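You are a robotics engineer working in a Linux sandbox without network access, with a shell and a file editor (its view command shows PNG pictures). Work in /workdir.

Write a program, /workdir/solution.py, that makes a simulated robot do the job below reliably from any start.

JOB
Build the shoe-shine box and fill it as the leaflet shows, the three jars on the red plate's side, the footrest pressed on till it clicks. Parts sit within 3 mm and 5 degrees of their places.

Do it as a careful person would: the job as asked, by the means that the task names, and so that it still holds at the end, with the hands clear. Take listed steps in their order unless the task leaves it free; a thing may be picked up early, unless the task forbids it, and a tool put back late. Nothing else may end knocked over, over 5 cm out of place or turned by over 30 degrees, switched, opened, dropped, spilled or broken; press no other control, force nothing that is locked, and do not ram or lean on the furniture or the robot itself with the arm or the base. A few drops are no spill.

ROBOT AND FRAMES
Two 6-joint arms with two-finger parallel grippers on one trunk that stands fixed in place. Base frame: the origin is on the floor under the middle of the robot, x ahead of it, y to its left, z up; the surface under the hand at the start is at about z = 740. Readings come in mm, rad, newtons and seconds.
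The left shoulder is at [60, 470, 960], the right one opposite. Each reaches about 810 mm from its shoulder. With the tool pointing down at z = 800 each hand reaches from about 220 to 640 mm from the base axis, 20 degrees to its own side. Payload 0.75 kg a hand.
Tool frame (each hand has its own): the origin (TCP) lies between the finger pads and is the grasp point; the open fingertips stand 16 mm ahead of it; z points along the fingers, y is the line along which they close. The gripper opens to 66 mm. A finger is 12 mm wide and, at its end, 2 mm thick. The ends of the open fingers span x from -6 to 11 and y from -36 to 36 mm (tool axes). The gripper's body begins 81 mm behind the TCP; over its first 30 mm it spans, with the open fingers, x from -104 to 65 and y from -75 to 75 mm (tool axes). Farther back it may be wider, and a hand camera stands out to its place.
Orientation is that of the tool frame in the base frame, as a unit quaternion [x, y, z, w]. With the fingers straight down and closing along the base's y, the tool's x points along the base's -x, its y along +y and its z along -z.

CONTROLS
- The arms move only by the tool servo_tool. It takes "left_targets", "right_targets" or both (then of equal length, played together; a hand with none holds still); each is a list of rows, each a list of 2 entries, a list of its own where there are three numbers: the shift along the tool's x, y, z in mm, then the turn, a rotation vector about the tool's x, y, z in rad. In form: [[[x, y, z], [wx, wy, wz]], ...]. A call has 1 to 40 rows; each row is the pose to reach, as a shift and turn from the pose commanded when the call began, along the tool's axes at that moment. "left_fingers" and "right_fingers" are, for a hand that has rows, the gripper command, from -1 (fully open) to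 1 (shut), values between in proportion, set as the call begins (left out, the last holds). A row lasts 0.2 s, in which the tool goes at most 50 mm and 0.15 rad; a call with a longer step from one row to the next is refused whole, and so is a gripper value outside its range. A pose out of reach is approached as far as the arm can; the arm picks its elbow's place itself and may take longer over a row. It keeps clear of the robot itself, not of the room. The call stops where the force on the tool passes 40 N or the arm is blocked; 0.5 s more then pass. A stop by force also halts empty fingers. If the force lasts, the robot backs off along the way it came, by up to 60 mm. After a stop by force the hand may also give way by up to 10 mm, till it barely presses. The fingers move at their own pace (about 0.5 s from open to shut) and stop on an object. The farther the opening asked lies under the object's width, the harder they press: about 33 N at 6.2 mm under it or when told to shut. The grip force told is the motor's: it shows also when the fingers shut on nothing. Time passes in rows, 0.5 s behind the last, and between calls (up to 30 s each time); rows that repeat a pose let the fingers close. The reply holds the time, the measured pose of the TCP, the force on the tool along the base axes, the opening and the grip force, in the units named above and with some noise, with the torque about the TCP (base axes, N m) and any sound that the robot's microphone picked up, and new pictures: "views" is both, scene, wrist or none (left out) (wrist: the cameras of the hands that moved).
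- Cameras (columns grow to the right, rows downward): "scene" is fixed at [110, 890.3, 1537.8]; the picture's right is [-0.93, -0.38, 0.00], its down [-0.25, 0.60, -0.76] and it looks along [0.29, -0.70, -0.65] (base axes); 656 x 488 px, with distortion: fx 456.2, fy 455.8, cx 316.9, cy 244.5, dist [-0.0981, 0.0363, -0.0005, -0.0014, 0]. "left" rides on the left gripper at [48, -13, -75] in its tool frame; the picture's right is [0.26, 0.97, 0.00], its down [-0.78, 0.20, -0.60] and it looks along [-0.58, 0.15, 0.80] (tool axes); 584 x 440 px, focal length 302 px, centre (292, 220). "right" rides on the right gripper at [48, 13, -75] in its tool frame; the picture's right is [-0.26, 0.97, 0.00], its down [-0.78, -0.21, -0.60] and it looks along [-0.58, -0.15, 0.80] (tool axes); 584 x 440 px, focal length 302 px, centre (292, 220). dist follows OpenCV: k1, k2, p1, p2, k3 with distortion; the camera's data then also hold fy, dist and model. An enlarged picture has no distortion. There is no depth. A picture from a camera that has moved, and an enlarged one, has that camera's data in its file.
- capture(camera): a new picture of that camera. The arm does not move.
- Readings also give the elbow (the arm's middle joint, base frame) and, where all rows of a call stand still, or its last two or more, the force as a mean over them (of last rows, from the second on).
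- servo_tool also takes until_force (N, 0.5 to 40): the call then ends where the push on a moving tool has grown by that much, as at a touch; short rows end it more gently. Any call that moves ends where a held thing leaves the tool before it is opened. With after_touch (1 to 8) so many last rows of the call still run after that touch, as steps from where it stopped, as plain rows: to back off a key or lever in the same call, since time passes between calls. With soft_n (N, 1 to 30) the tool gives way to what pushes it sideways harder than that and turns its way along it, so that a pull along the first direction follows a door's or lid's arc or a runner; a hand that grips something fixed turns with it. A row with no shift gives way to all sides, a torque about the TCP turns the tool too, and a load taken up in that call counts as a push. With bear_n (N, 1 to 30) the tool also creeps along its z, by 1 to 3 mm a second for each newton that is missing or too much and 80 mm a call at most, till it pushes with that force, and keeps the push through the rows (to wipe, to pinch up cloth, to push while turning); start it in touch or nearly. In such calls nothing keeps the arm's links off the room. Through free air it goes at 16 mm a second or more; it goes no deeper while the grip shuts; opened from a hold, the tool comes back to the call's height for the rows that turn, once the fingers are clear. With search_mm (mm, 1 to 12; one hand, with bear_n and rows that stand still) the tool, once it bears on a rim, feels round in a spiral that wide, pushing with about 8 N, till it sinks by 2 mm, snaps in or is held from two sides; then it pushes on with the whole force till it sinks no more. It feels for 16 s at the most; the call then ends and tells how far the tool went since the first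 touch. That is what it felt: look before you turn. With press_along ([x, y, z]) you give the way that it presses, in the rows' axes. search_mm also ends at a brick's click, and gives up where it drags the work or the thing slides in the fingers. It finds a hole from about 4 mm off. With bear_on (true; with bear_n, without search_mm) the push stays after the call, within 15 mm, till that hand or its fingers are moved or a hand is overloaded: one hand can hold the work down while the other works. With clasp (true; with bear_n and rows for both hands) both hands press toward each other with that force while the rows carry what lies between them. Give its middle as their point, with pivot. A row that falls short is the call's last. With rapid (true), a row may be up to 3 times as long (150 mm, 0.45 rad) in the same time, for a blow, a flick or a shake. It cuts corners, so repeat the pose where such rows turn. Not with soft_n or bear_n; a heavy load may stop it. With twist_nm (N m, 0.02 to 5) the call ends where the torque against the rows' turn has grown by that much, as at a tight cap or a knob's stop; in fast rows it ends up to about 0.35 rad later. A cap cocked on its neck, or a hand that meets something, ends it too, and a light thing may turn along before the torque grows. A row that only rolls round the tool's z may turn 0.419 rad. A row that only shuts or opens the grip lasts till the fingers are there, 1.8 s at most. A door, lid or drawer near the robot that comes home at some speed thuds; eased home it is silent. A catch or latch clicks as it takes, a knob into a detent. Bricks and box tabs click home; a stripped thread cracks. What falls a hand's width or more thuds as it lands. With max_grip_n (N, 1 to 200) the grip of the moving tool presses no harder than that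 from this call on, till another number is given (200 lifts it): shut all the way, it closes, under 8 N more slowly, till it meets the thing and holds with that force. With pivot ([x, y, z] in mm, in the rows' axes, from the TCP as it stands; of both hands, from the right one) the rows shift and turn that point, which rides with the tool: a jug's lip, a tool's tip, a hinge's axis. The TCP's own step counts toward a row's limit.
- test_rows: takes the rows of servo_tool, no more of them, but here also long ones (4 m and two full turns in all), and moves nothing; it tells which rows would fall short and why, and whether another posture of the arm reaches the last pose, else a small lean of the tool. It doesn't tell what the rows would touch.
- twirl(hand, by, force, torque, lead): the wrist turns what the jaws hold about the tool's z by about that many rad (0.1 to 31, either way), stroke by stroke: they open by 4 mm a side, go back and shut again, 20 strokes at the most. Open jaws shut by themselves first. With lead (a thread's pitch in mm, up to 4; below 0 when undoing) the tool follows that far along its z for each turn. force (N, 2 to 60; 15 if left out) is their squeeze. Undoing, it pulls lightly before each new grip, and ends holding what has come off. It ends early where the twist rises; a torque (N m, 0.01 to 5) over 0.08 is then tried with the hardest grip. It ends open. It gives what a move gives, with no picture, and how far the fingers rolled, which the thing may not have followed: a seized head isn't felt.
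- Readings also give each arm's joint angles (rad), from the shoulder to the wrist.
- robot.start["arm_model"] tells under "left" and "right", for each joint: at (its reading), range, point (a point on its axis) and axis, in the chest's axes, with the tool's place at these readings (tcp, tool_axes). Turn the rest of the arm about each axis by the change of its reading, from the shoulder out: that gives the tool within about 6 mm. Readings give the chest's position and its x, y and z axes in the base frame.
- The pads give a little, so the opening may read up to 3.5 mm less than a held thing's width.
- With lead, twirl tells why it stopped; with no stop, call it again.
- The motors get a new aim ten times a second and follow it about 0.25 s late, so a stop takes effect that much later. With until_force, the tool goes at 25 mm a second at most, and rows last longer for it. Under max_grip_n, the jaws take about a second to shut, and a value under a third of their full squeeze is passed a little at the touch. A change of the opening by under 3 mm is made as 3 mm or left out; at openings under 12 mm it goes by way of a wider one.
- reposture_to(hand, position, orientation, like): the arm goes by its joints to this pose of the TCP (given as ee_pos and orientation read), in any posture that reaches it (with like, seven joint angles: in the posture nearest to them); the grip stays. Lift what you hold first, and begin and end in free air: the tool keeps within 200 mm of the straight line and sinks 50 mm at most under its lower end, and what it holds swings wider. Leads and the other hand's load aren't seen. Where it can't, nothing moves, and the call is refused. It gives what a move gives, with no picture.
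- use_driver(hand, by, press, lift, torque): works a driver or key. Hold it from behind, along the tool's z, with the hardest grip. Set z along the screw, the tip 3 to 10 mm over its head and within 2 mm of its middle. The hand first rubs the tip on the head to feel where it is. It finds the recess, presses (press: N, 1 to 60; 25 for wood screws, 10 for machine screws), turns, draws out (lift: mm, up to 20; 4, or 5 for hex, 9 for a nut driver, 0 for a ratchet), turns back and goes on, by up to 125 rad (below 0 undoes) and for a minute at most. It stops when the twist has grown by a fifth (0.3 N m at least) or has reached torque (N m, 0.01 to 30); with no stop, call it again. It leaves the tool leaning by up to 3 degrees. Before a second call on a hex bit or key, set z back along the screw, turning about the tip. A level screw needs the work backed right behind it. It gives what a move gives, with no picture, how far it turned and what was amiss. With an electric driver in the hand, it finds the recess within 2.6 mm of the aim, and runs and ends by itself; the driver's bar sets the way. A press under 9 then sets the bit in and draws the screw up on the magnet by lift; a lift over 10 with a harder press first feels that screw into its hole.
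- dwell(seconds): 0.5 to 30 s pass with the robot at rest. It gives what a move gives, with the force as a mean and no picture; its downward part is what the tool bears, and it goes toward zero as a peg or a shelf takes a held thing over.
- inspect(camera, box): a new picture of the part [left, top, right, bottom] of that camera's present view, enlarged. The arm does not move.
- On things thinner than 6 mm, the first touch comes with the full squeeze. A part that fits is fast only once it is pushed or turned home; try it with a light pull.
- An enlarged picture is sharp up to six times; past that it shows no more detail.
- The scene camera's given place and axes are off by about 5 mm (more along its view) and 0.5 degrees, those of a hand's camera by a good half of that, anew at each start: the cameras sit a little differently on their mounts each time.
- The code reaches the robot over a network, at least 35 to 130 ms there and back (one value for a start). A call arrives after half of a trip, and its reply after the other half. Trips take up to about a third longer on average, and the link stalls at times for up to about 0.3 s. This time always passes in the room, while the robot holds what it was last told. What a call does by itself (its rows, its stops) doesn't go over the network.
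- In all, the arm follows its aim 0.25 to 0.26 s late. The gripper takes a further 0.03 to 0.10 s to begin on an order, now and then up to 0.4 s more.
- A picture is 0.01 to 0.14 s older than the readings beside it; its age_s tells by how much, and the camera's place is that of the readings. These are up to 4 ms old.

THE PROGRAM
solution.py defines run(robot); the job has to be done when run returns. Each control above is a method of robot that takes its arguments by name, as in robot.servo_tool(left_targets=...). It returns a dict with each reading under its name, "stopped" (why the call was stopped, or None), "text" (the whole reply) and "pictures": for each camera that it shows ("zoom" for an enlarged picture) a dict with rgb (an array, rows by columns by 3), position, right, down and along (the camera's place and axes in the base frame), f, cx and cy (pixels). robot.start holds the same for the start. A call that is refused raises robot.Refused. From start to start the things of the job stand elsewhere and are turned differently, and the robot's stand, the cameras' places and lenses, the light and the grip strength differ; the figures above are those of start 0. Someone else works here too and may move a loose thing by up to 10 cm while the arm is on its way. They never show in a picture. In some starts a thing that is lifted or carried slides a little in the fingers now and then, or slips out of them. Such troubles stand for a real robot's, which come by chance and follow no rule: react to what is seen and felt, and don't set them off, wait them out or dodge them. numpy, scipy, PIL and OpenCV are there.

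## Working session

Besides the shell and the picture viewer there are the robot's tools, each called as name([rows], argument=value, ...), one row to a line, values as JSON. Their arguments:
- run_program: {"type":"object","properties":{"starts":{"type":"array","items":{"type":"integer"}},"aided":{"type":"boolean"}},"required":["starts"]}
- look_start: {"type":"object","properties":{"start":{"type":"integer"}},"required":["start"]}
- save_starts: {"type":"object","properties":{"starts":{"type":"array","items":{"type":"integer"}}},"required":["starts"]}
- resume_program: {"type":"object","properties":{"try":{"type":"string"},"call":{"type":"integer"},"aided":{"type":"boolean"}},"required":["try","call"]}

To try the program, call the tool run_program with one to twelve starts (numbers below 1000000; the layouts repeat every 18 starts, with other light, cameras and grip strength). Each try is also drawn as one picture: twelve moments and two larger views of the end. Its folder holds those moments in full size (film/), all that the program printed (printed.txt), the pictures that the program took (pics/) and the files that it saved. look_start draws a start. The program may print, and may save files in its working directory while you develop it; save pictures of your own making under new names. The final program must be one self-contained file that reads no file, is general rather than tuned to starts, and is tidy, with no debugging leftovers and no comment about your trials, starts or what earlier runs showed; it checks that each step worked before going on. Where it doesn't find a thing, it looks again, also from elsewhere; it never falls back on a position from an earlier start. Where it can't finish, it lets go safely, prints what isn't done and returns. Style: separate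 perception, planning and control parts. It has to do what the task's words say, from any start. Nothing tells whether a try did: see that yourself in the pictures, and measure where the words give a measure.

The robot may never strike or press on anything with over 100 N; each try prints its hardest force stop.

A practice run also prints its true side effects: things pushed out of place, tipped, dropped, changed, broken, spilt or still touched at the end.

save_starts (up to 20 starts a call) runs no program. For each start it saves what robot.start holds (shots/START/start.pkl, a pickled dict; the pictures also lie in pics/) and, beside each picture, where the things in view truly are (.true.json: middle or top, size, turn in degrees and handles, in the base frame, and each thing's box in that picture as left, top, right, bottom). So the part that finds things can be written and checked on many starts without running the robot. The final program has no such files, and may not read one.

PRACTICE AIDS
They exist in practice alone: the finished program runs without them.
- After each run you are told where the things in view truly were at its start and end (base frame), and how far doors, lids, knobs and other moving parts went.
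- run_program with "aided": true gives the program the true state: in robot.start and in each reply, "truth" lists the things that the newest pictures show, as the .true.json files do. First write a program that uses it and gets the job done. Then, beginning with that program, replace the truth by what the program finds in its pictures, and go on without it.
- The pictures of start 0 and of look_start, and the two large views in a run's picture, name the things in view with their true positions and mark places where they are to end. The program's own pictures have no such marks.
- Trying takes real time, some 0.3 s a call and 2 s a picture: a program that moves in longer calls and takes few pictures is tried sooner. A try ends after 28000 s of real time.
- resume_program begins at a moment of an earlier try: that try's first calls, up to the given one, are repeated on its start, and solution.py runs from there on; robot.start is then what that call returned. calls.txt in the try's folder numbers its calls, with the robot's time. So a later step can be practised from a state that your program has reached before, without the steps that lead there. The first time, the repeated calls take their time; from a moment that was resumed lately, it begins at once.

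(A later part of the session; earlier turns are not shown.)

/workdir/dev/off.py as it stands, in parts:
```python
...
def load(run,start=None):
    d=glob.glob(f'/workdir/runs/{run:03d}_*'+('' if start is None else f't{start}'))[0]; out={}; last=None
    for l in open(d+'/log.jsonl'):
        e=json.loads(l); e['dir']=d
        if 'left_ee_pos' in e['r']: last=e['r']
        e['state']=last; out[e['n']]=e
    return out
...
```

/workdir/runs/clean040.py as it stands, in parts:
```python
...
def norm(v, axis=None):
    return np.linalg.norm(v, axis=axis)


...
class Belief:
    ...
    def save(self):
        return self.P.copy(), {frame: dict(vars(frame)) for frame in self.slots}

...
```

View /tmp/m2.png

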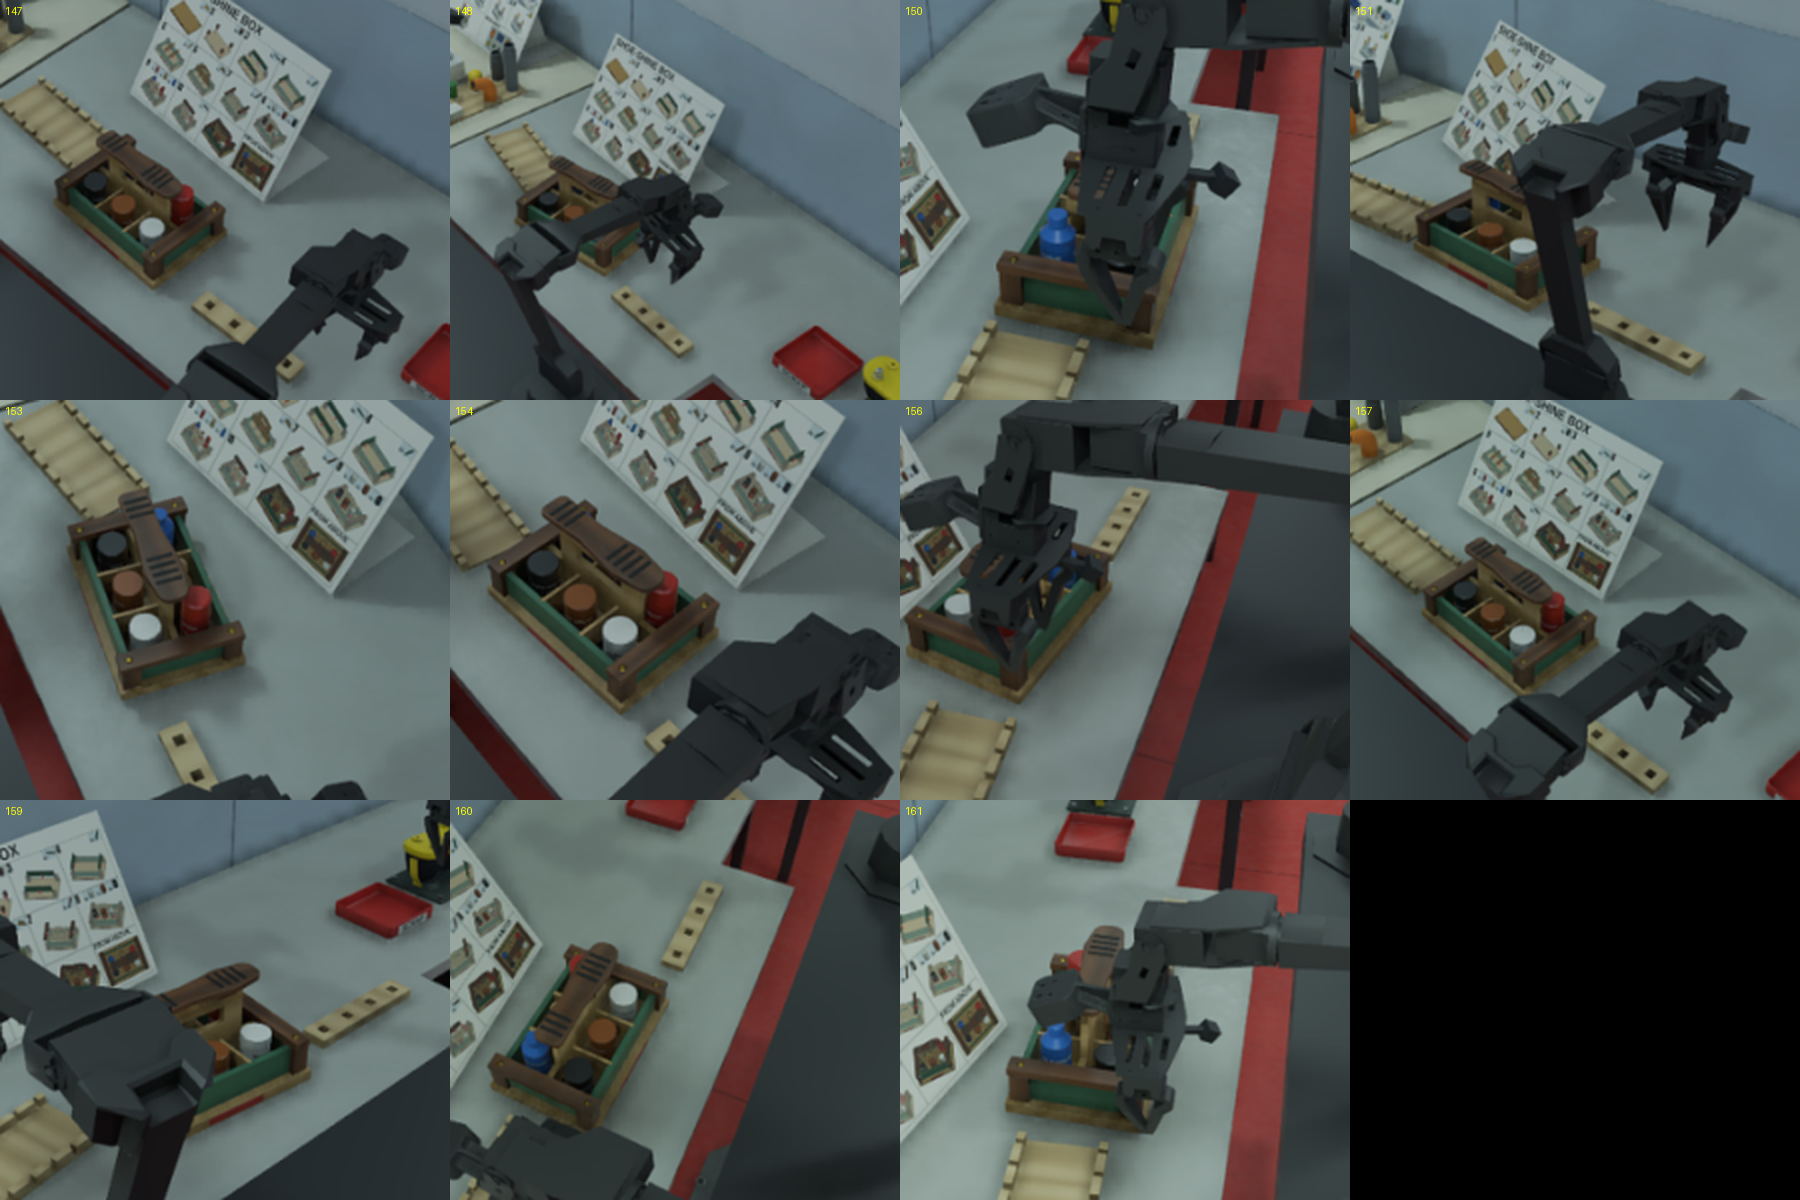

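```bash
cd /workdir; cat > /tmp/chk040.py <<'E'
import numpy as np
D={
147:((459,94,-93),"L538,89,87 S467,218,177 D462,133,177 R467,218,-93 L382,97,-93 S454,-32,-3 D458,53,-3 R454,-31,-93 H460,93,87 P531,-36,87 P544,214,177 P376,-27,-3 P389,222,-93 J425,175,0 J421,95,0"),
148:((472,-2,-79),"L550,13,101 S496,-124,11 D465,38,11 R449,121,-79 L396,-17,-79 S449,122,-169 D480,-41,-169 R497,-124,101 H473,-1,-79 P420,-139,11 P372,106,-79 J418,69,0 J435,-8,0 J450,-86,0 J496,85,0"),
150:((435,77,-92),"L513,74,89 S431,-49,-1 D433,37,178 R432,-49,-92 L357,79,-92 S438,202,179 D436,117,-2 R438,201,-92 H435,77,88 P516,200,179 P361,204,-92 P353,-46,-2 J398,157,0 J396,77,0 J393,-3,0"),
151:((438,-14,-92),"L359,-10,-92 S443,112,178 D439,27,-2 R444,111,-93 L517,-17,88 S432,-138,-2 D436,-53,-2 R433,-138,88 H438,-13,-92 P365,115,-92 P355,-135,-2 P522,108,178 P511,-142,87 J402,68,0 J400,-11,0"),
153:((458,85,-95),"L380,92,-95 S446,-40,-5 D454,45,-5 R447,-40,-95 L536,77,85 S470,209,175 D462,125,175 R470,209,85 H458,85,-95 P548,202,175 P392,216,-95 P524,-47,85 P369,-33,-5 J427,168,0 J419,89,0"),
154:((464,-23,-86),"L542,-18,94 S455,102,-176 D461,16,-176 R456,101,-86 L386,-28,-86 S472,-148,4 D467,-63,-176 R473,-148,94 H464,-24,94 P534,107,-176 P550,-143,94 P378,97,-86 P395,-153,3 J422,55,0 J424,-27,0"),
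156:((485,142,81),"L406,154,-99 S502,266,171 D478,102,171 R465,18,-98 L562,130,81 D490,181,-9 R503,265,82 H484,142,81 P542,7,81 P580,254,172 P425,277,-99 P388,30,-9 J509,57,0 J523,136,0 J533,215,0"),
157:((455,30,-90),"L534,30,90 S455,-95,0 D456,-10,180 R457,155,90 L377,30,-90 S456,155,180 D456,70,0 R456,-95,-90 H456,30,-90 P534,155,180 P378,155,-90 P377,-95,0 P533,-96,90 J418,109,0 J417,30,0"),
159:((448,-18,-96),"L526,-26,84 S461,107,174 D452,23,-6 R462,107,-97 L370,-9,-96 S434,-142,-6 D443,-57,-6 R434,-142,83 H447,-18,-96 P356,-133,-6 P540,98,174 P512,-151,83 J418,65,0 J410,-15,0 J400,-93,0"),
160:((472,94,-92),"L551,91,88 S477,219,178 D474,134,178 R478,218,-92 L395,97,-92 S467,-31,-2 D471,54,178 R468,-30,-92 H472,94,88 P390,-28,-2 P556,216,178 P400,221,-92 P546,-34,88 J437,176,0 J433,96,0"),
161:((455,80,-90),"L377,80,-90 S456,205,180 D455,120,180 R456,204,90 L534,80,90 S455,-45,0 D455,40,180 R455,-44,-90 H455,81,-90 P533,205,180 P533,-45,90 P377,-45,0 P377,205,-90 J417,159,0 J417,80,0"),
}
N={'L':[(0,78)],'S':[(125,0)],'D':[(40,0)],'R':[(125,0)],'H':[(0,0)],'P':[(125,78)],'J':[(0,39),(80,39)]}
for s,((x,y,a),t) in D.items():
    best=None
    for da in np.linspace(-.5,.5,11):
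        c,sn=np.cos(np.radians(a+da)),np.sin(np.radians(a+da)); out=[]
        for w in t.split():
            px,py,pa=map(float,w[1:].split(','))
            l=np.array([c*(px-x)+sn*(py-y),-sn*(px-x)+c*(py-y)])
            out.append((min(np.linalg.norm(abs(l)-n) for n in N[w[0]]),w[0],l.round(0),0 if w[0]=='J' else abs((pa-a+45)%90-45)))
        e=sum(o[0]**2 for o in out)
        if best is None or e<best[0]: best=(e,out)
    out=best[1]; m=max(out,key=lambda o:o[0])
    print(s,'worst %.1f mm %s'%m[:2],'turn',max(o[3] for o in out),'jars',[tuple(map(int,o[2])) for o in out if o[1]=='J'])
E
python3 /tmp/chk040.py
python3 - <<'E'
from PIL import Image, ImageDraw
import glob,os,json,numpy as np
S={147:(459,94),148:(472,-2),150:(435,77),151:(438,-14),153:(458,85),154:(464,-23),156:(485,142),157:(455,30),159:(448,-18),160:(472,94),161:(455,80)}
W,H=438,330
im=Image.new('RGB',(4*W,3*H))
for i,(s,c) in enumerate(S.items()):
    fs=sorted(glob.glob(f'/workdir/runs/040_start{s}/pics/*.png'),key=lambda f:int(os.path.basename(f).split('_')[0]))[-8:]
    def sc(f):
        j=json.load(open(f[:-4]+'.json')); d=np.array([*c,800])-j['position']
        u=np.array([d@j['right'],d@j['down']])/(d@j['along'])*j['f']+(j['cx'],j['cy'])
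        return np.linalg.norm(u-(292,130))-0.3*(j['position'][0]-c[0])
    f=min(fs,key=sc)
    p=Image.open(f).convert('RGB').resize((W,H))
    ImageDraw.Draw(p).text((5,5),f"{s} {os.path.basename(f)}",fill=(255,255,0))
    im.paste(p,((i%4)*W,(i//4)*H))
im.save('/tmp/m3.png')
E
```

```text
147 worst 1.9 mm S turn 0.0 jars [(-79, -38), (1, -38)]
148 worst 2.2 mm J turn 0.0 jars [(-80, -39), (-1, -37), (78, -38), (-81, 40)]
150 worst 1.4 mm J turn 1.0 jars [(-79, -39), (1, -39), (81, -40)]
151 worst 1.6 mm J turn 1.0 jars [(-80, -40), (-1, -38)]
153 worst 1.0 mm P turn 0.0 jars [(-80, -39), (0, -39)]
154 worst 2.3 mm J turn 1.0 jars [(-81, -37), (1, -40)]
156 worst 2.6 mm J turn 1.0 jars [(-80, -36), (0, -38), (79, -37)]
157 worst 2.1 mm J turn 0.0 jars [(-79, -37), (0, -38)]
159 worst 1.5 mm J turn 1.0 jars [(-79, -39), (1, -38), (80, -39)]
160 worst 1.4 mm P turn 0.0 jars [(-81, -38), (0, -39)]
161 worst 1.4 mm J turn 0.0 jars [(-79, -38), (0, -38)]
```

View /tmp/m3.png

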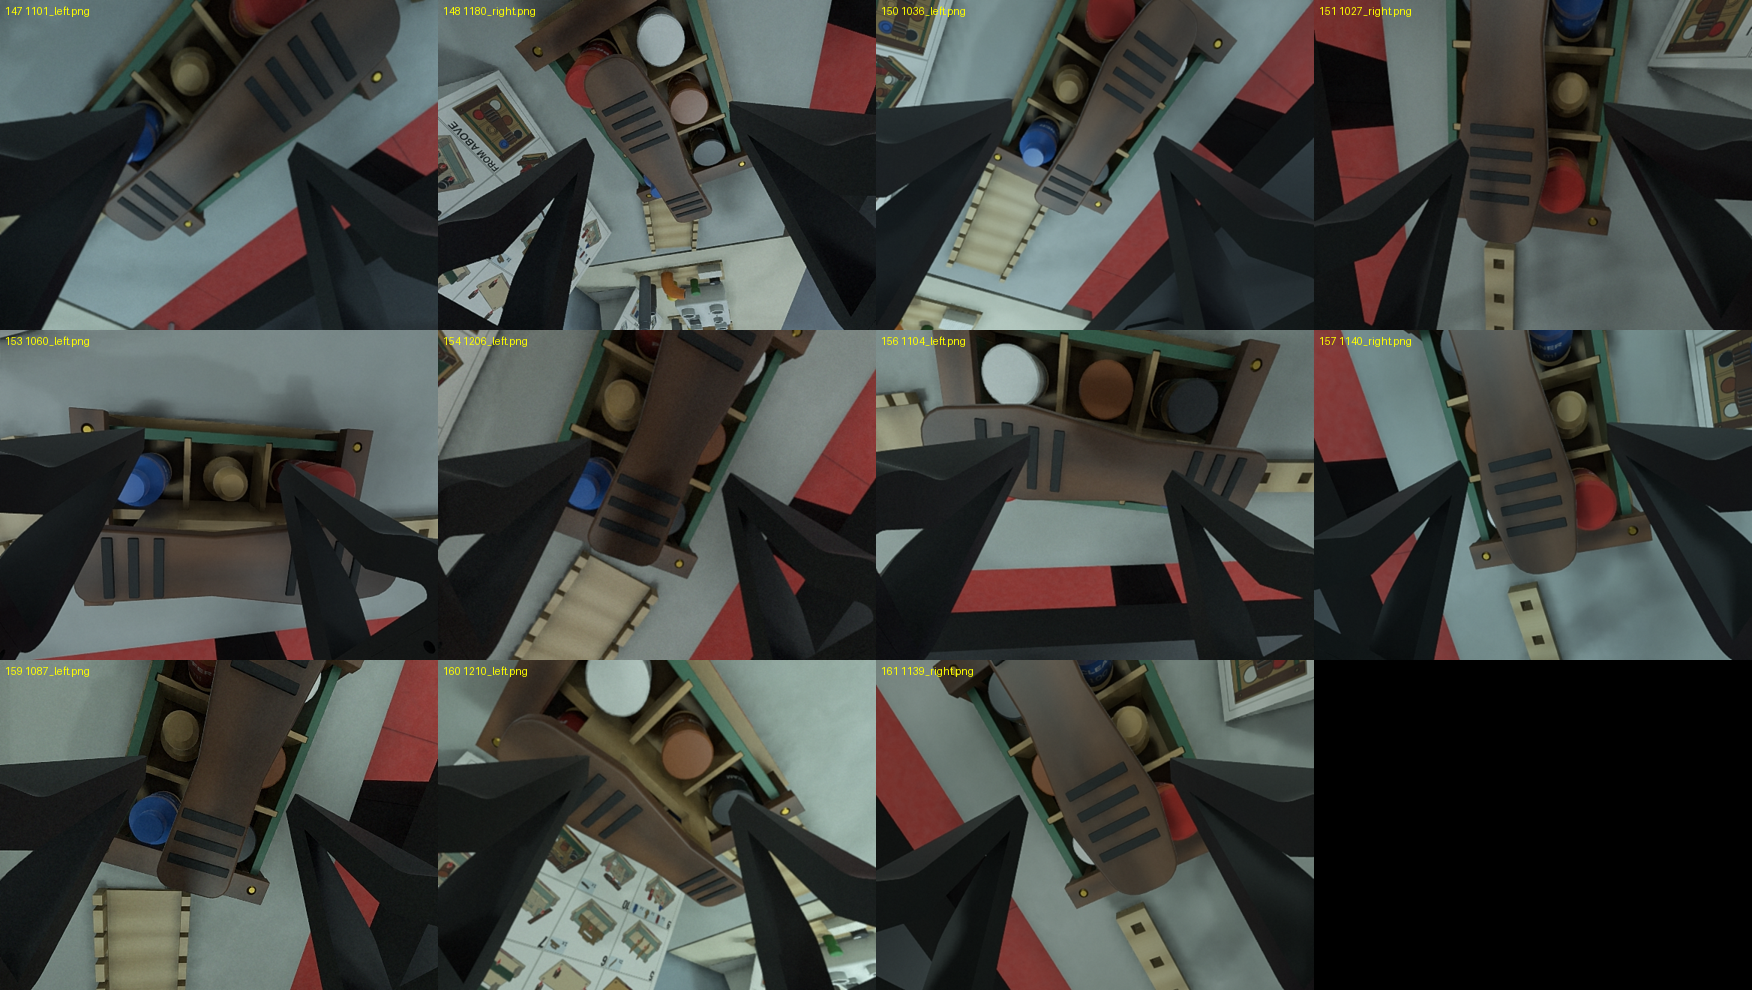

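```bash
cd /workdir; cat src/h_planning.py; grep -n "TABLE\b\|TABLE_\|\.area\|area =" src/*.py | head -40
```

```text
# ======================================================================================
# Planning: room, routes and viewpoints
# ======================================================================================

FIXTURES = [Body(Kind(name, Shape().block(box).done(), "black")) for name, box in (
    ("table", (150, 1000, -900, 900, 600, TABLE_Z)), ("platform", (-200, 179, -800, 800, 600, 837)),
    ("left shoulder", (-20, 135, 395, 545, 600, 1000)), ("right shoulder", (-20, 135, -545, -395, 600, 1000)))]
BACK_OFF = 45.0


@functools.cache
def skin_of(shape, spacing):
    return shape.skin(spacing)


class Space:
    """Tells how far, up to FAR mm, a hand, an arm or a thing is from some obstacles."""

    FAR = 28.0

    def __init__(self, obstacles, fixtures=FIXTURES):
        self.obstacles = [(inverse(body.world()), body.shape) for body in (*obstacles, *fixtures)]

    def shape(self, poses, shape, spacing):
        points = skin_of(shape, spacing)
        room = np.full(len(poses), self.FAR)
        for back, obstacle in self.obstacles:
            local = back @ poses
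            half = (obstacle.high - obstacle.low) / 2 + self.FAR
            reach = np.abs(local[:, :3, :3]) @ (shape.high - shape.middle)
            middles = local[:, :3, :3] @ shape.middle + local[:, :3, 3]
            near = np.flatnonzero((np.abs(middles - obstacle.middle) < half + reach).all(1))
            for some in np.array_split(near, len(near) // 100 + 1) if len(near) else ():
                cloud = apply(local[some], points)
                inside = (np.abs(cloud - obstacle.middle) < half).all(2)
                if inside.any():
                    distances = np.full(inside.shape, self.FAR)
                    distances[inside] = obstacle.distance(cloud[inside])
                    room[some] = np.minimum(room[some], distances.min(1))
        return room

    def hand(self, poses, gap):
        fingers = [self.shape(poses @ shift(y=sign * gap / 2), shape, 6) for sign, shape in FINGER_SHAPES.items()]
        return np.min(fingers + [self.shape(poses, PALM_SHAPE, 12) - 2], axis=0)

    def arm(self, arm, postures):
        """The room of an arm in these postures, with its fingers and its load as they are."""
        poses = arm.tool.true_pose(postures)
        forearm = joint_frames(arm.side, postures + arm.tool.offsets(postures))[2]
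        room = np.minimum(self.hand(poses, arm.gap), self.shape(forearm, FOREARM_SHAPE, 24) - 6)
        if arm.held is not None:
            room = np.minimum(room, self.shape(poses @ arm.held.T, arm.held.shape, 8))
        return room


class Planner:
    """Plans the arms' ways.

    Its `whim` is how much chance adds to a grasp's cost, so that a second try differs, and its
    `daring` by how many mm it lets the hand come nearer to other things than it would like.
    `blocked` lists the tool's poses that a hand was stopped from reaching.
    """

    def __init__(self, rig, scene):
        self.rig, self.scene = rig, scene
        self.rng, self.whim, self.daring, self.blocked = np.random.default_rng(0), 0.0, 0.0, []

    def reluctance(self, poses):
        """What it costs to try again for some of the tool's poses, if a hand was stopped from about these."""
        return sum(10.0 * (np.abs(poses - T) < (0.1, 0.1, 0.1, 10)).all((-2, -1)) for T in self.blocked)

    def standing(self, but=None):
        """The things that are in neither hand."""
        return [b for b in self.scene.things if b is not but and all(b is not arm.held for arm in self.rig.arms)]

    def space(self, arm, others):
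        """All that an arm can run into, with the other arm's bodies taken to be `others`."""
        return Space([b for b in self.scene.things if b is not arm.held] + self.scene.rack + list(others))

    def route(self, arm, goal, margin=14.0):
        """Postures that lead from the present one to `goal` with room to spare, or None."""
        space, ends = self.space(arm, self.rig.other(arm).bodies), np.array([arm.q, goal])
        end_room = space.arm(arm, ends)
        poses = arm.tool.true_pose(ends)
        raised = arm.tool.readings_for(shift(z=vec(25, 60, 110, 170))[:, None] @ poses).reshape(-1, 6)
        drawn = arm.tool.readings_for(poses @ shift(z=vec(-30, -80))[:, None]).reshape(-1, 6)
        between = ends[0] + self.rng.uniform(-0.1, 1.1, (70, 1)) * (ends[1] - ends[0])
        nodes = np.r_[raised, drawn, between + self.rng.normal(size=(70, 6)) * 0.22 - vec(0, 0.35, 0, 0, 0, 0)]
        nodes = nodes[joint_room(nodes) > 0]
        nodes = np.r_[ends, nodes[space.arm(arm, nodes) > margin]] if len(nodes) else ends
        lengths = norm((nodes[:, None] - nodes) * vec(450, 450, 350, 180, 220, 120), 2) + 10
        checked = set()
        for _ in range(250):
            before = dijkstra(lengths, indices=1, return_predecessors=True)[1]
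            if before[0] < 0:
                break
            path = [0]
            while path[-1] != 1:
                path.append(before[path[-1]])
            for i, j in zip(path, path[1:]):
                if (i, j) not in checked:
                    way = np.linspace(0, lengths[i, j], int(lengths[i, j] / 14) + 3)
                    needed = np.full(len(way), margin)
                    for node, gone in ((i, way), (j, way[::-1])):
                        if node < 2:
                            needed = np.minimum(needed, end_room[node] - 1.5 + 0.1 * gone)
                    if (space.arm(arm, np.linspace(nodes[i], nodes[j], len(way))) < needed).any():
                        lengths[i, j] = lengths[j, i] = 0
                        break
                    checked.add((i, j))
            else:
                return nodes[path[1:]]
        return None

    def free_places(self, body, also=()):
        """Some poses on the table where a thing can wait, clear of the other things and of those in `also`.

        Those nearest to a shoulder come first.
        """
        grid = np.mgrid[280:640:15, -570:571:15].reshape(2, -1).T
        reach = np.min([norm(grid - shoulder[:2], 1) for shoulder in SHOULDER.values()], axis=0)
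        poses = shift(*grid[reach.argsort()].T) @ resting(body.kind, body.world()[:3, :3], TABLE_Z)
        poses = poses[self.scene.on_table(apply(poses, body.shape.spots)).all(1)]
        poses = poses[norm(poses[:, :2, 3] - body.world()[:2, 3], 1) > 80]
        room = Space([*self.standing(body), *self.scene.rack, *also], ()).shape(poses, body.shape, 10)
        chosen = []
        for T in poses[np.argsort(-room.round(), kind="stable")[:(room > 14).sum()]]:
            if len(chosen) < 12 and all(norm(T[:3, 3] - other[:3, 3]) > 40 for other in chosen):
                chosen.append(T)
        return chosen

    def hook(self, arm):
        """The tool's pose in the floor's frame with its fingertips in the hole nearest to its shoulder."""
        floor = self.scene.floor.world()
        holes = apply(floor, [(x, y, -6) for x in (-POST_X, POST_X) for y in (-POST_Y, POST_Y)])
        hole = holes[norm(holes - SHOULDER[arm.side], 1).argmin()]
        turns = tool_turn(QUARTERS[:, None] + yaw_of(floor), vec(0, 10) * RAD).reshape(-1, 3, 3)
        poses = pose(turns, hole) @ pose(p=-FINGER_TIP)
        ease = np.minimum(joint_room(arm.tool.readings_for(poses)), 0.3) - 2 * (1 + poses[:, 2, 2])
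        inward = np.sign((floor[:3, 3] - hole) @ floor[:3, 0]) * floor[:3, 0]
        bulk = ((apply(poses, np.vstack(PALM_SHAPE.corners)) - hole) @ inward).max(1)
        ease -= 0.25 * ramp(bulk, 95, 115)
        return inverse(floor) @ poses[ease.argmax()]

    def presser(self, point):
        """The arm that can best bear down on a point with its fingertips, and its tool's pose there."""
        turns = tool_turn(np.arange(24)[:, None] * np.pi / 12, vec(0, -10, 10) * RAD).reshape(-1, 3, 3)
        poses, options = pose(turns, point) @ pose(p=-FINGER_TIP), []
        for arm in self.rig.arms:
            postures = arm.tool.readings_for(poses)
            room = joint_room(postures)
            ease = 5 * np.minimum(room, 0.2) + np.minimum(postures[:, 2], 1.3) - 30 * (1 + poses[:, 2, 2])
            ease += 0.15 * self.whim * self.rng.normal() - 10 * (room < 0.03)
            options.append((ease.max(), arm, poses[ease.argmax()]))
        return max(options, key=lambda option: option[0])[1:]

    def views(self, arm, target, distances, aside=()):
        """Free postures in which an arm's camera looks at a point, and their views."""
        other = self.rig.other(arm)
        turns = tool_turn(np.arange(24)[:, None] * np.pi / 12, vec(-25, -10, 5, 20, 35, 50) * RAD).reshape(-1, 3, 3)
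        rays = unit(vec((0, -0.3, 1), (-0.4, -0.45, 1), (0.4, -0.45, 1), (0, 0.05, 1)))
        targets = apply(arm.camera.T, (vec(*distances)[:, None, None] * rays).reshape(-1, 3))
        postures = arm.tool.readings_for((pose(turns, target)[:, None] @ pose(p=-targets)).reshape(-1, 4, 4))
        postures = self.rng.permutation(postures[joint_room(postures) > 0.08])[:500]
        postures = postures[arm.tool.true_pose(postures)[:, 2, 3] > TABLE_Z + 55]
        postures = postures[self.space(arm, aside).arm(arm, postures) > 20][:150]
        views = []
        for T in arm.tool.true_pose(postures):
            own = [Body(b.kind, T @ b.T) for b in (*arm.fingers.values(), arm.held) if b is not None]
            views.append(View(Frame(T @ arm.camera.T), own + list(aside[:len(other.bodies)])))
        return postures, views

    def overviews(self, arm, place, count=4):
        """Some postures, high up, from which an arm's camera sees the table round a place."""
        ground = np.r_[place[:2], TABLE_Z + 22]
        postures, views = self.views(arm, ground, (280, 340, 400))
        points = ground + np.c_[self.rng.normal(size=(80, 2)) * 65, np.zeros(80)]
        sights = [view.shows(points, self.scene.things) / view.project(ground)[1] for view in views]
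        eyes = np.reshape([view.camera.T[:3, 3] for view in views], (-1, 3))
        usable = arm.tool.true_pose(postures)[:, 2, 3] > TABLE_Z + 180
        chosen, wanted = [], np.ones(len(points))
        while usable.any() and len(chosen) < count:
            best = np.argmax(np.where(usable, np.array(sights) @ wanted, -1))
            chosen.append(postures[best])
            wanted[sights[best] > 0] *= 0.4
            usable &= norm(eyes - eyes[best], 1) > 90
        return chosen


class Lookout:
    """Postures for the free hand, each the one from which its camera would add most to what is
    known of how the held thing lies against its `mates`, one at each of the `points`."""

    def __init__(self, planner, holder, mates, points, last):
        self.belief, self.arm, self.swivel = planner.rig.belief, planner.rig.other(holder), swivel(holder.held)
        self.subjects = list(dict.fromkeys([planner.scene.floor, *mates, holder.held]))
        things, self.middle = planner.scene.things, points.mean(0)
        swept = [Body(b.kind, T @ b.T) for T in (last, last @ shift(z=-BACK_OFF)) for b in holder.bodies[:3]]
        postures, views = planner.views(self.arm, self.middle, (130, 175, 240, 330), holder.bodies + swept)
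        near = np.vstack([points + (0, 0, z) for z in (2, 20)])
        blockers = [b for b in things if b not in self.subjects[1:]]
        sight = [view.shows(near, blockers).mean() / view.project(self.middle)[1] ** 0.3 for view in views]
        self.options = [(postures[k], views[k].camera.T[:3, 3], self._information(views[k], things))
                        for k in np.argsort(sight)[::-1][:50]]
        weights = vec(0.55 if holder.held.kind in BOARDS else 1, 1, 0.45)[:, None]
        axes = (last @ holder.held.T)[:3, :3]
        self.tests = np.vstack([weights * self._motion(pose(axes, point), {holder.held: 1, mate: -1})[:3]
                                for mate, point in zip(mates, points)])

    def _motion(self, T, signs):
        """A sum of the subjects' motions at the pose T, by the errors of the subjects and the camera."""
        blocks = [signs.get(b, 0) * adjoint(inverse(T) @ b.world()) for b in self.subjects]
        return np.hstack(blocks + [signs.get(None, 0) * adjoint(inverse(T) @ pose(p=self.middle))])

    def _information(self, view, things):
        motions = [self._motion(b.world(), {b: 1, None: -1}) for b in self.subjects]
        return sum(J.T @ Edges(view, b, things, b).promise() @ J for J, b in zip(motions, self.subjects))

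    def __iter__(self):
        while self.options:
            J = np.vstack([self.belief.jacobian(b, self.subjects[0]) for b in self.subjects])
            P = np.pad(J @ self.belief.P @ J.T, (0, 6))
            P[-12:-6, -12:-6] += self.swivel
            P[-6:, -6:] = leeway(0.5, 0.5, 0.5, 0.12, 0.12, 0.12)

            def doubt(option):
                after = np.linalg.solve(np.eye(len(P)) + P @ option[2], P)
                return np.trace(self.tests @ after @ self.tests.T) * (1 + 0.03 * norm(option[0] - self.arm.q))

            posture, eye, _ = min(self.options, key=doubt)
            self.options = [option for option in self.options if norm(option[1] - eye) > 60]
            yield posture
src/c_parts.py:7:TABLE_Z = 740.0
src/f_search.py:7:TABLE_AREA = (vec(230, -640), vec(860, 700))
src/f_search.py:86:        origin, cell = np.r_[self.low, TABLE_Z], vec(self.CELL, self.CELL, 5)
src/f_search.py:87:        volume = np.pad([self.layer(TABLE_Z + 5 * k) for k in range(1, 34)], ((1, 1), (0, 0), (0, 0))).T
src/f_search.py:163:        self.things, self.rack, self.footprints, self.area = [self.floor], [], np.zeros((0, 2)), TABLE_AREA
src/f_search.py:258:        peaks = Chart(FLOOR.colour, pictures, others, self.area).peaks(FLOOR, upright(0, 0, TABLE_Z + 20))[:4]
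src/f_search.py:288:        chart, places = Chart(kind.colour, pictures, self.things, self.area), []
src/f_search.py:290:            rest = resting(kind, turn, TABLE_Z + RACK_BASE * (kind in BOARDS))
src/f_search.py:316:                    self.area = TABLE_AREA[0], vec(TABLE_AREA[1][0], self.footprints[:, 1].max() + 85)
src/f_search.py:325:                rest = resting(kind, rot_x(roll * RAD), TABLE_Z + height)
src/h_planning.py:8:    ("table", (150, 1000, -900, 900, 600, TABLE_Z)), ("platform", (-200, 179, -800, 800, 600, 837)),
src/h_planning.py:124:        poses = shift(*grid[reach.argsort()].T) @ resting(body.kind, body.world()[:3, :3], TABLE_Z)
src/h_planning.py:167:        postures = postures[arm.tool.true_pose(postures)[:, 2, 3] > TABLE_Z + 55]
src/h_planning.py:177:        ground = np.r_[place[:2], TABLE_Z + 22]
src/h_planning.py:182:        usable = arm.tool.true_pose(postures)[:, 2, 3] > TABLE_Z + 180
src/i_transfer.py:150:            poses = shift(x, y) @ resting(kind, attitude, TABLE_Z)
src/i_transfer.py:155:            poses[over, 2, 3] += floor.world()[2, 3] - TABLE_Z
src/k_moves.py:138:            near = np.add.outer((-170, 170), place[:2].clip(*scene.area))
src/k_moves.py:139:            scene.find_strays(pictures, np.minimum(near, scene.area[1]), 0.4, hints)
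src/k_moves.py:145:            scene.find_strays(pictures, scene.area, 0.28, hints)
src/k_moves.py:309:        if arm.tool.T[2, 3] < TABLE_Z + 230 and free.any():
src/k_moves.py:398:            self.touch_down(arm, arm.tool.T, np.arange(6, lowest - TABLE_Z + 25, 6))
```

```bash
cd /workdir; grep -c "capture\|inspect" runs/040_start149/calls.txt; ls runs/040_start149/pics/*.png | wc -l; ls runs/040_start149/pics | grep png | sort -n | head -5; grep "capture\|inspect" runs/040_start149/calls.txt | awk '{print NR, $0}' | sed -n 250,264p; sed -n 750,790p runs/040_start149/calls.txt | tr '\n' ';'; sed -n 100,200p src/i_transfer.py; grep -n "def on_table" -A14 src/f_search.py
```

```text
598
601
000_left.png
000_right.png
000_scene.png
006_left.png
008_left.png
250 743 1428.2 s inspect
251 745 1430.3 s inspect
252 747 1433.8 s inspect
253 756 1463.3 s capture
254 758 1464.9 s capture
255 761 1470.1 s capture
256 764 1474.1 s capture
257 769 1485.0 s capture
258 771 1486.9 s capture
259 773 1493.5 s capture
260 775 1498.0 s capture
261 779 1511.2 s capture
262 781 1513.8 s capture
263 784 1523.3 s capture
264 786 1528.6 s capture
750 1438.7 s servo_tool;751 1441.0 s servo_tool;752 1443.2 s servo_tool;753 1456.8 s servo_tool;754 1458.2 s servo_tool;755 1463.2 s servo_tool;756 1463.3 s capture;757 1464.8 s servo_tool;758 1464.9 s capture;759 1467.4 s servo_tool;760 1470.0 s servo_tool;761 1470.1 s capture;762 1471.6 s servo_tool;763 1474.0 s servo_tool;764 1474.1 s capture;765 1477.3 s servo_tool;766 1478.2 s reposture_to;767 1483.2 s servo_tool;768 1484.9 s servo_tool;769 1485.0 s capture;770 1486.8 s servo_tool;771 1486.9 s capture;772 1493.4 s servo_tool;773 1493.5 s capture;774 1497.8 s servo_tool;775 1498.0 s capture;776 1504.0 s servo_tool;777 1508.4 s servo_tool;778 1511.1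 s servo_tool;779 1511.2 s capture;780 1513.6 s servo_tool;781 1513.8 s capture;782 1522.4 s servo_tool;783 1523.2 s servo_tool;784 1523.3 s capture;785 1528.5 s servo_tool;786 1528.6 s capture;787 1541.7 s servo_tool;788 1545.0 s servo_tool;789 1545.1 s capture;790 1546.9 s servo_tool;    for effort, offset, near in floor_draws(planner.scene):
        if effort < min(option[0] for option in options):
            options.append((effort + trouble(goal_costs(arms, shift(*offset) @ floor, goals, hard)), offset, near))
    for _, offset, near in sorted(options, key=lambda option: option[0]):
        if not offset.any():
            return offset, near
        movable = all(side_move(planner, body, places_before(planner, body, offset))[0] < np.inf for body in near)
        if movable and max(goal_costs(arms, shift(*offset) @ floor, goals, goals).values()) < np.inf:
            return offset, near


class Transfer:
    """The ways from anywhere to a thing's goal: direct, set down and taken anew, or handed over.

    They are worked out for the scene as it is, or as it will be `after` another transfer.
    """

    def __init__(self, planner, body, goal, after=None):
        self.planner, self.rig, self.scene, self.body, self.goal = planner, planner.rig, planner.scene, body, goal
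        self.others = planner.standing(body)
        if after is not None:
            self.others.remove(after.body)
            self.others.append(Body(after.goal.kind, self.scene.floor.world() @ after.goal.T))
        self.space, self.grasps = Space(self.others), grasps_of(body.kind)
        self.turns = pose(rot_z(body.kind.same))
        share = ramp(planner.daring, 1.4, 3.0)
        self.ahead, self.at_hand = (vec(*usual) + share * (vec(*AT_LAST) - usual) for usual in (AHEAD, AT_HAND))

    def direct(self):
        return {arm: self._placing(arm, self.grasps, self.ahead)[0] for arm in self.rig.arms}

    def _placing(self, arm, grasps, margins):
        return placing_costs(arm, self.scene.floor.world(), self.goal, grasps, self.space, margins)

    def stages(self):
        """Poses on the table or the box's floor, between the arms or by the nearer one, where the thing can be left."""
        kind, floor = self.body.kind, self.scene.floor
        attitudes = [rot_z(yaw) for yaw in np.arange(0, 2 * np.pi / len(kind.same) - 1e-6, np.pi / 6)]
        if tilt_of(self.body.world()) > 0.8 and kind is POST:
            attitudes += [rot_z(yaw) @ rot_y(np.pi / 2) @ rot_z(side)
                          for yaw in np.arange(8) * np.pi / 4 for side in QUARTERS]
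        x, y = np.mgrid[290:520:12, -160:161 + 380 * (kind in BOARDS):16].reshape(2, -1)
        between, shoulder = np.abs(y) < 161, SHOULDER["left"]
        reach = np.hypot(x - shoulder[0], np.where(between, np.abs(y), -y) + shoulder[1])
        on_floor = Space([b for b in self.others if b is not floor], ())
        on_table = Space(self.others + self.scene.rack, ())
        stages = []
        for attitude in attitudes:
            poses = shift(x, y) @ resting(kind, attitude, TABLE_Z)
            corners = apply(poses, list(itertools.product(*zip(kind.shape.low, kind.shape.high))))
            local = apply(inverse(floor.world()), corners)[..., :2]
            over = between & ((np.abs(local) < (140, 68)).all((1, 2)) | (np.abs(local.mean(1)) < (80, 35)).all(1))
            beside = ~over & self.scene.on_table(corners).all(1)
            poses[over, 2, 3] += floor.world()[2, 3] - TABLE_Z
            room = np.zeros(len(poses))
            for some, space in ((over, on_floor), (beside, on_table)):
                room[some] = np.minimum(*(space.shape(shift(z=z) @ poses[some], kind.shape, 8) for z in (0, 35)))
            for some in np.array([over, beside & between, beside & ~between]) & (room > 7):
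                if some.any():
                    stages.append(poses[some][(reach - 4 * room)[some].argmin()])
        return np.reshape(stages, (-1, 4, 4))

    def _stage_stops(self, arm, grasps, margins):
        return stop_costs(arm, self.stages[:, None] @ self.turns, grasps, STAGE_RISE, self.space, margins)

    def prospects(self):
        """What the rest of the way costs from each stage, and from each arm's each grasp."""
        holding = np.array([g.cost for g in self.grasps])
        stops = {arm: self._stage_stops(arm, self.grasps, self.ahead).min(1) for arm in self.rig.arms}
        onward = dict(self.direct)
        for _ in range(3):
            staged = REGRASP_COST + np.min([(stops[arm] + onward[arm]).min(1) for arm in onward], axis=0)
            for arm in onward:
                by_stage = (stops[arm] + staged[:, None]).min(0, initial=np.inf) + holding
                onward[arm] = np.minimum(self.direct[arm], by_stage)
        return staged, onward

    def handover(self, giver, given):
        """How the other hand can take the thing from a grasp: cost, its grasp, the giver's pose."""
        taker, shape = self.rig.other(giver), self.body.shape
        hand = Space([Body(FINGER[sign], given.T @ shift(y=sign * gap / 2)) for sign in (-1, 1)
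                      for gap in (given.width, given.opening)] + [Body(PALM, given.T)], ())
        headings = HANDED[giver.side] * vec(20, 45, 70, 95, 120) * RAD
        rolls = rot_z(np.arange(12) * np.pi / 6)
        attitudes = tool_turn(headings[:, None], vec(10, 30, 50, 70, 90) * RAD)[:, :, None] @ rolls
        tools = pose(attitudes.reshape(-1, 1, 3, 3), MEETING_PLACES).reshape(-1, 4, 4)
        tools = tools @ pose(p=-apply(inverse(given.T), shape.middle))
        ease = joint_room(giver.tool.readings_for(tools))
        usable = ease > 0.1
        usable[usable] = np.minimum(self.space.hand(tools[usable], given.width),
                                    self.space.shape(tools[usable] @ inverse(given.T), shape, 8)) > 20
        tools, ease, costs = tools[usable], ease[usable], self.prospects[1][taker]
        for k in np.argsort(costs)[:np.isfinite(costs).sum()]:
            for turn in self.turns[::1 + len(self.turns) // 12]:
                grasp = Grasp(turn @ self.grasps[k].T, self.grasps[k].width)
                way = grasp.T @ shift(z=-BACK_OFF * vec(0, 0.5, 1))
                if len(tools) and hand.hand(way, grasp.opening).min() > 10:
                    taking = (tools @ inverse(given.T))[:, None] @ way
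173:    def on_table(self, points):
174-        """Which points lie among the places where things have stood, and so over the table."""
175-        edges = ConvexHull(np.r_[self.footprints, apply(self.floor.T, FLOOR.shape.spots)[:, :2]]).equations
176-        return (points[..., :2] @ edges[:, :2].T + edges[:, 2]).max(-1) < 8
177-
178-    def vacant(self, body):
179-        return all(max(overlap(body, other), overlap(other, body)) < 0.25 for other in self.things)
180-
181-    def see(self, body, picture, slack=None, starts=(), least=0.0):
182-        """Fits a body to a picture and, if it fits well, takes that in. Gives the match, or None.
183-
184-        `slack` is the covariance of a move that the body may have made unnoticed, from where it is
185-        or from other `starts`. Such a move is believed only if clearly more edges fit after it.
186-        """
187-        doubt = self.belief.doubt(body, picture.camera)
```

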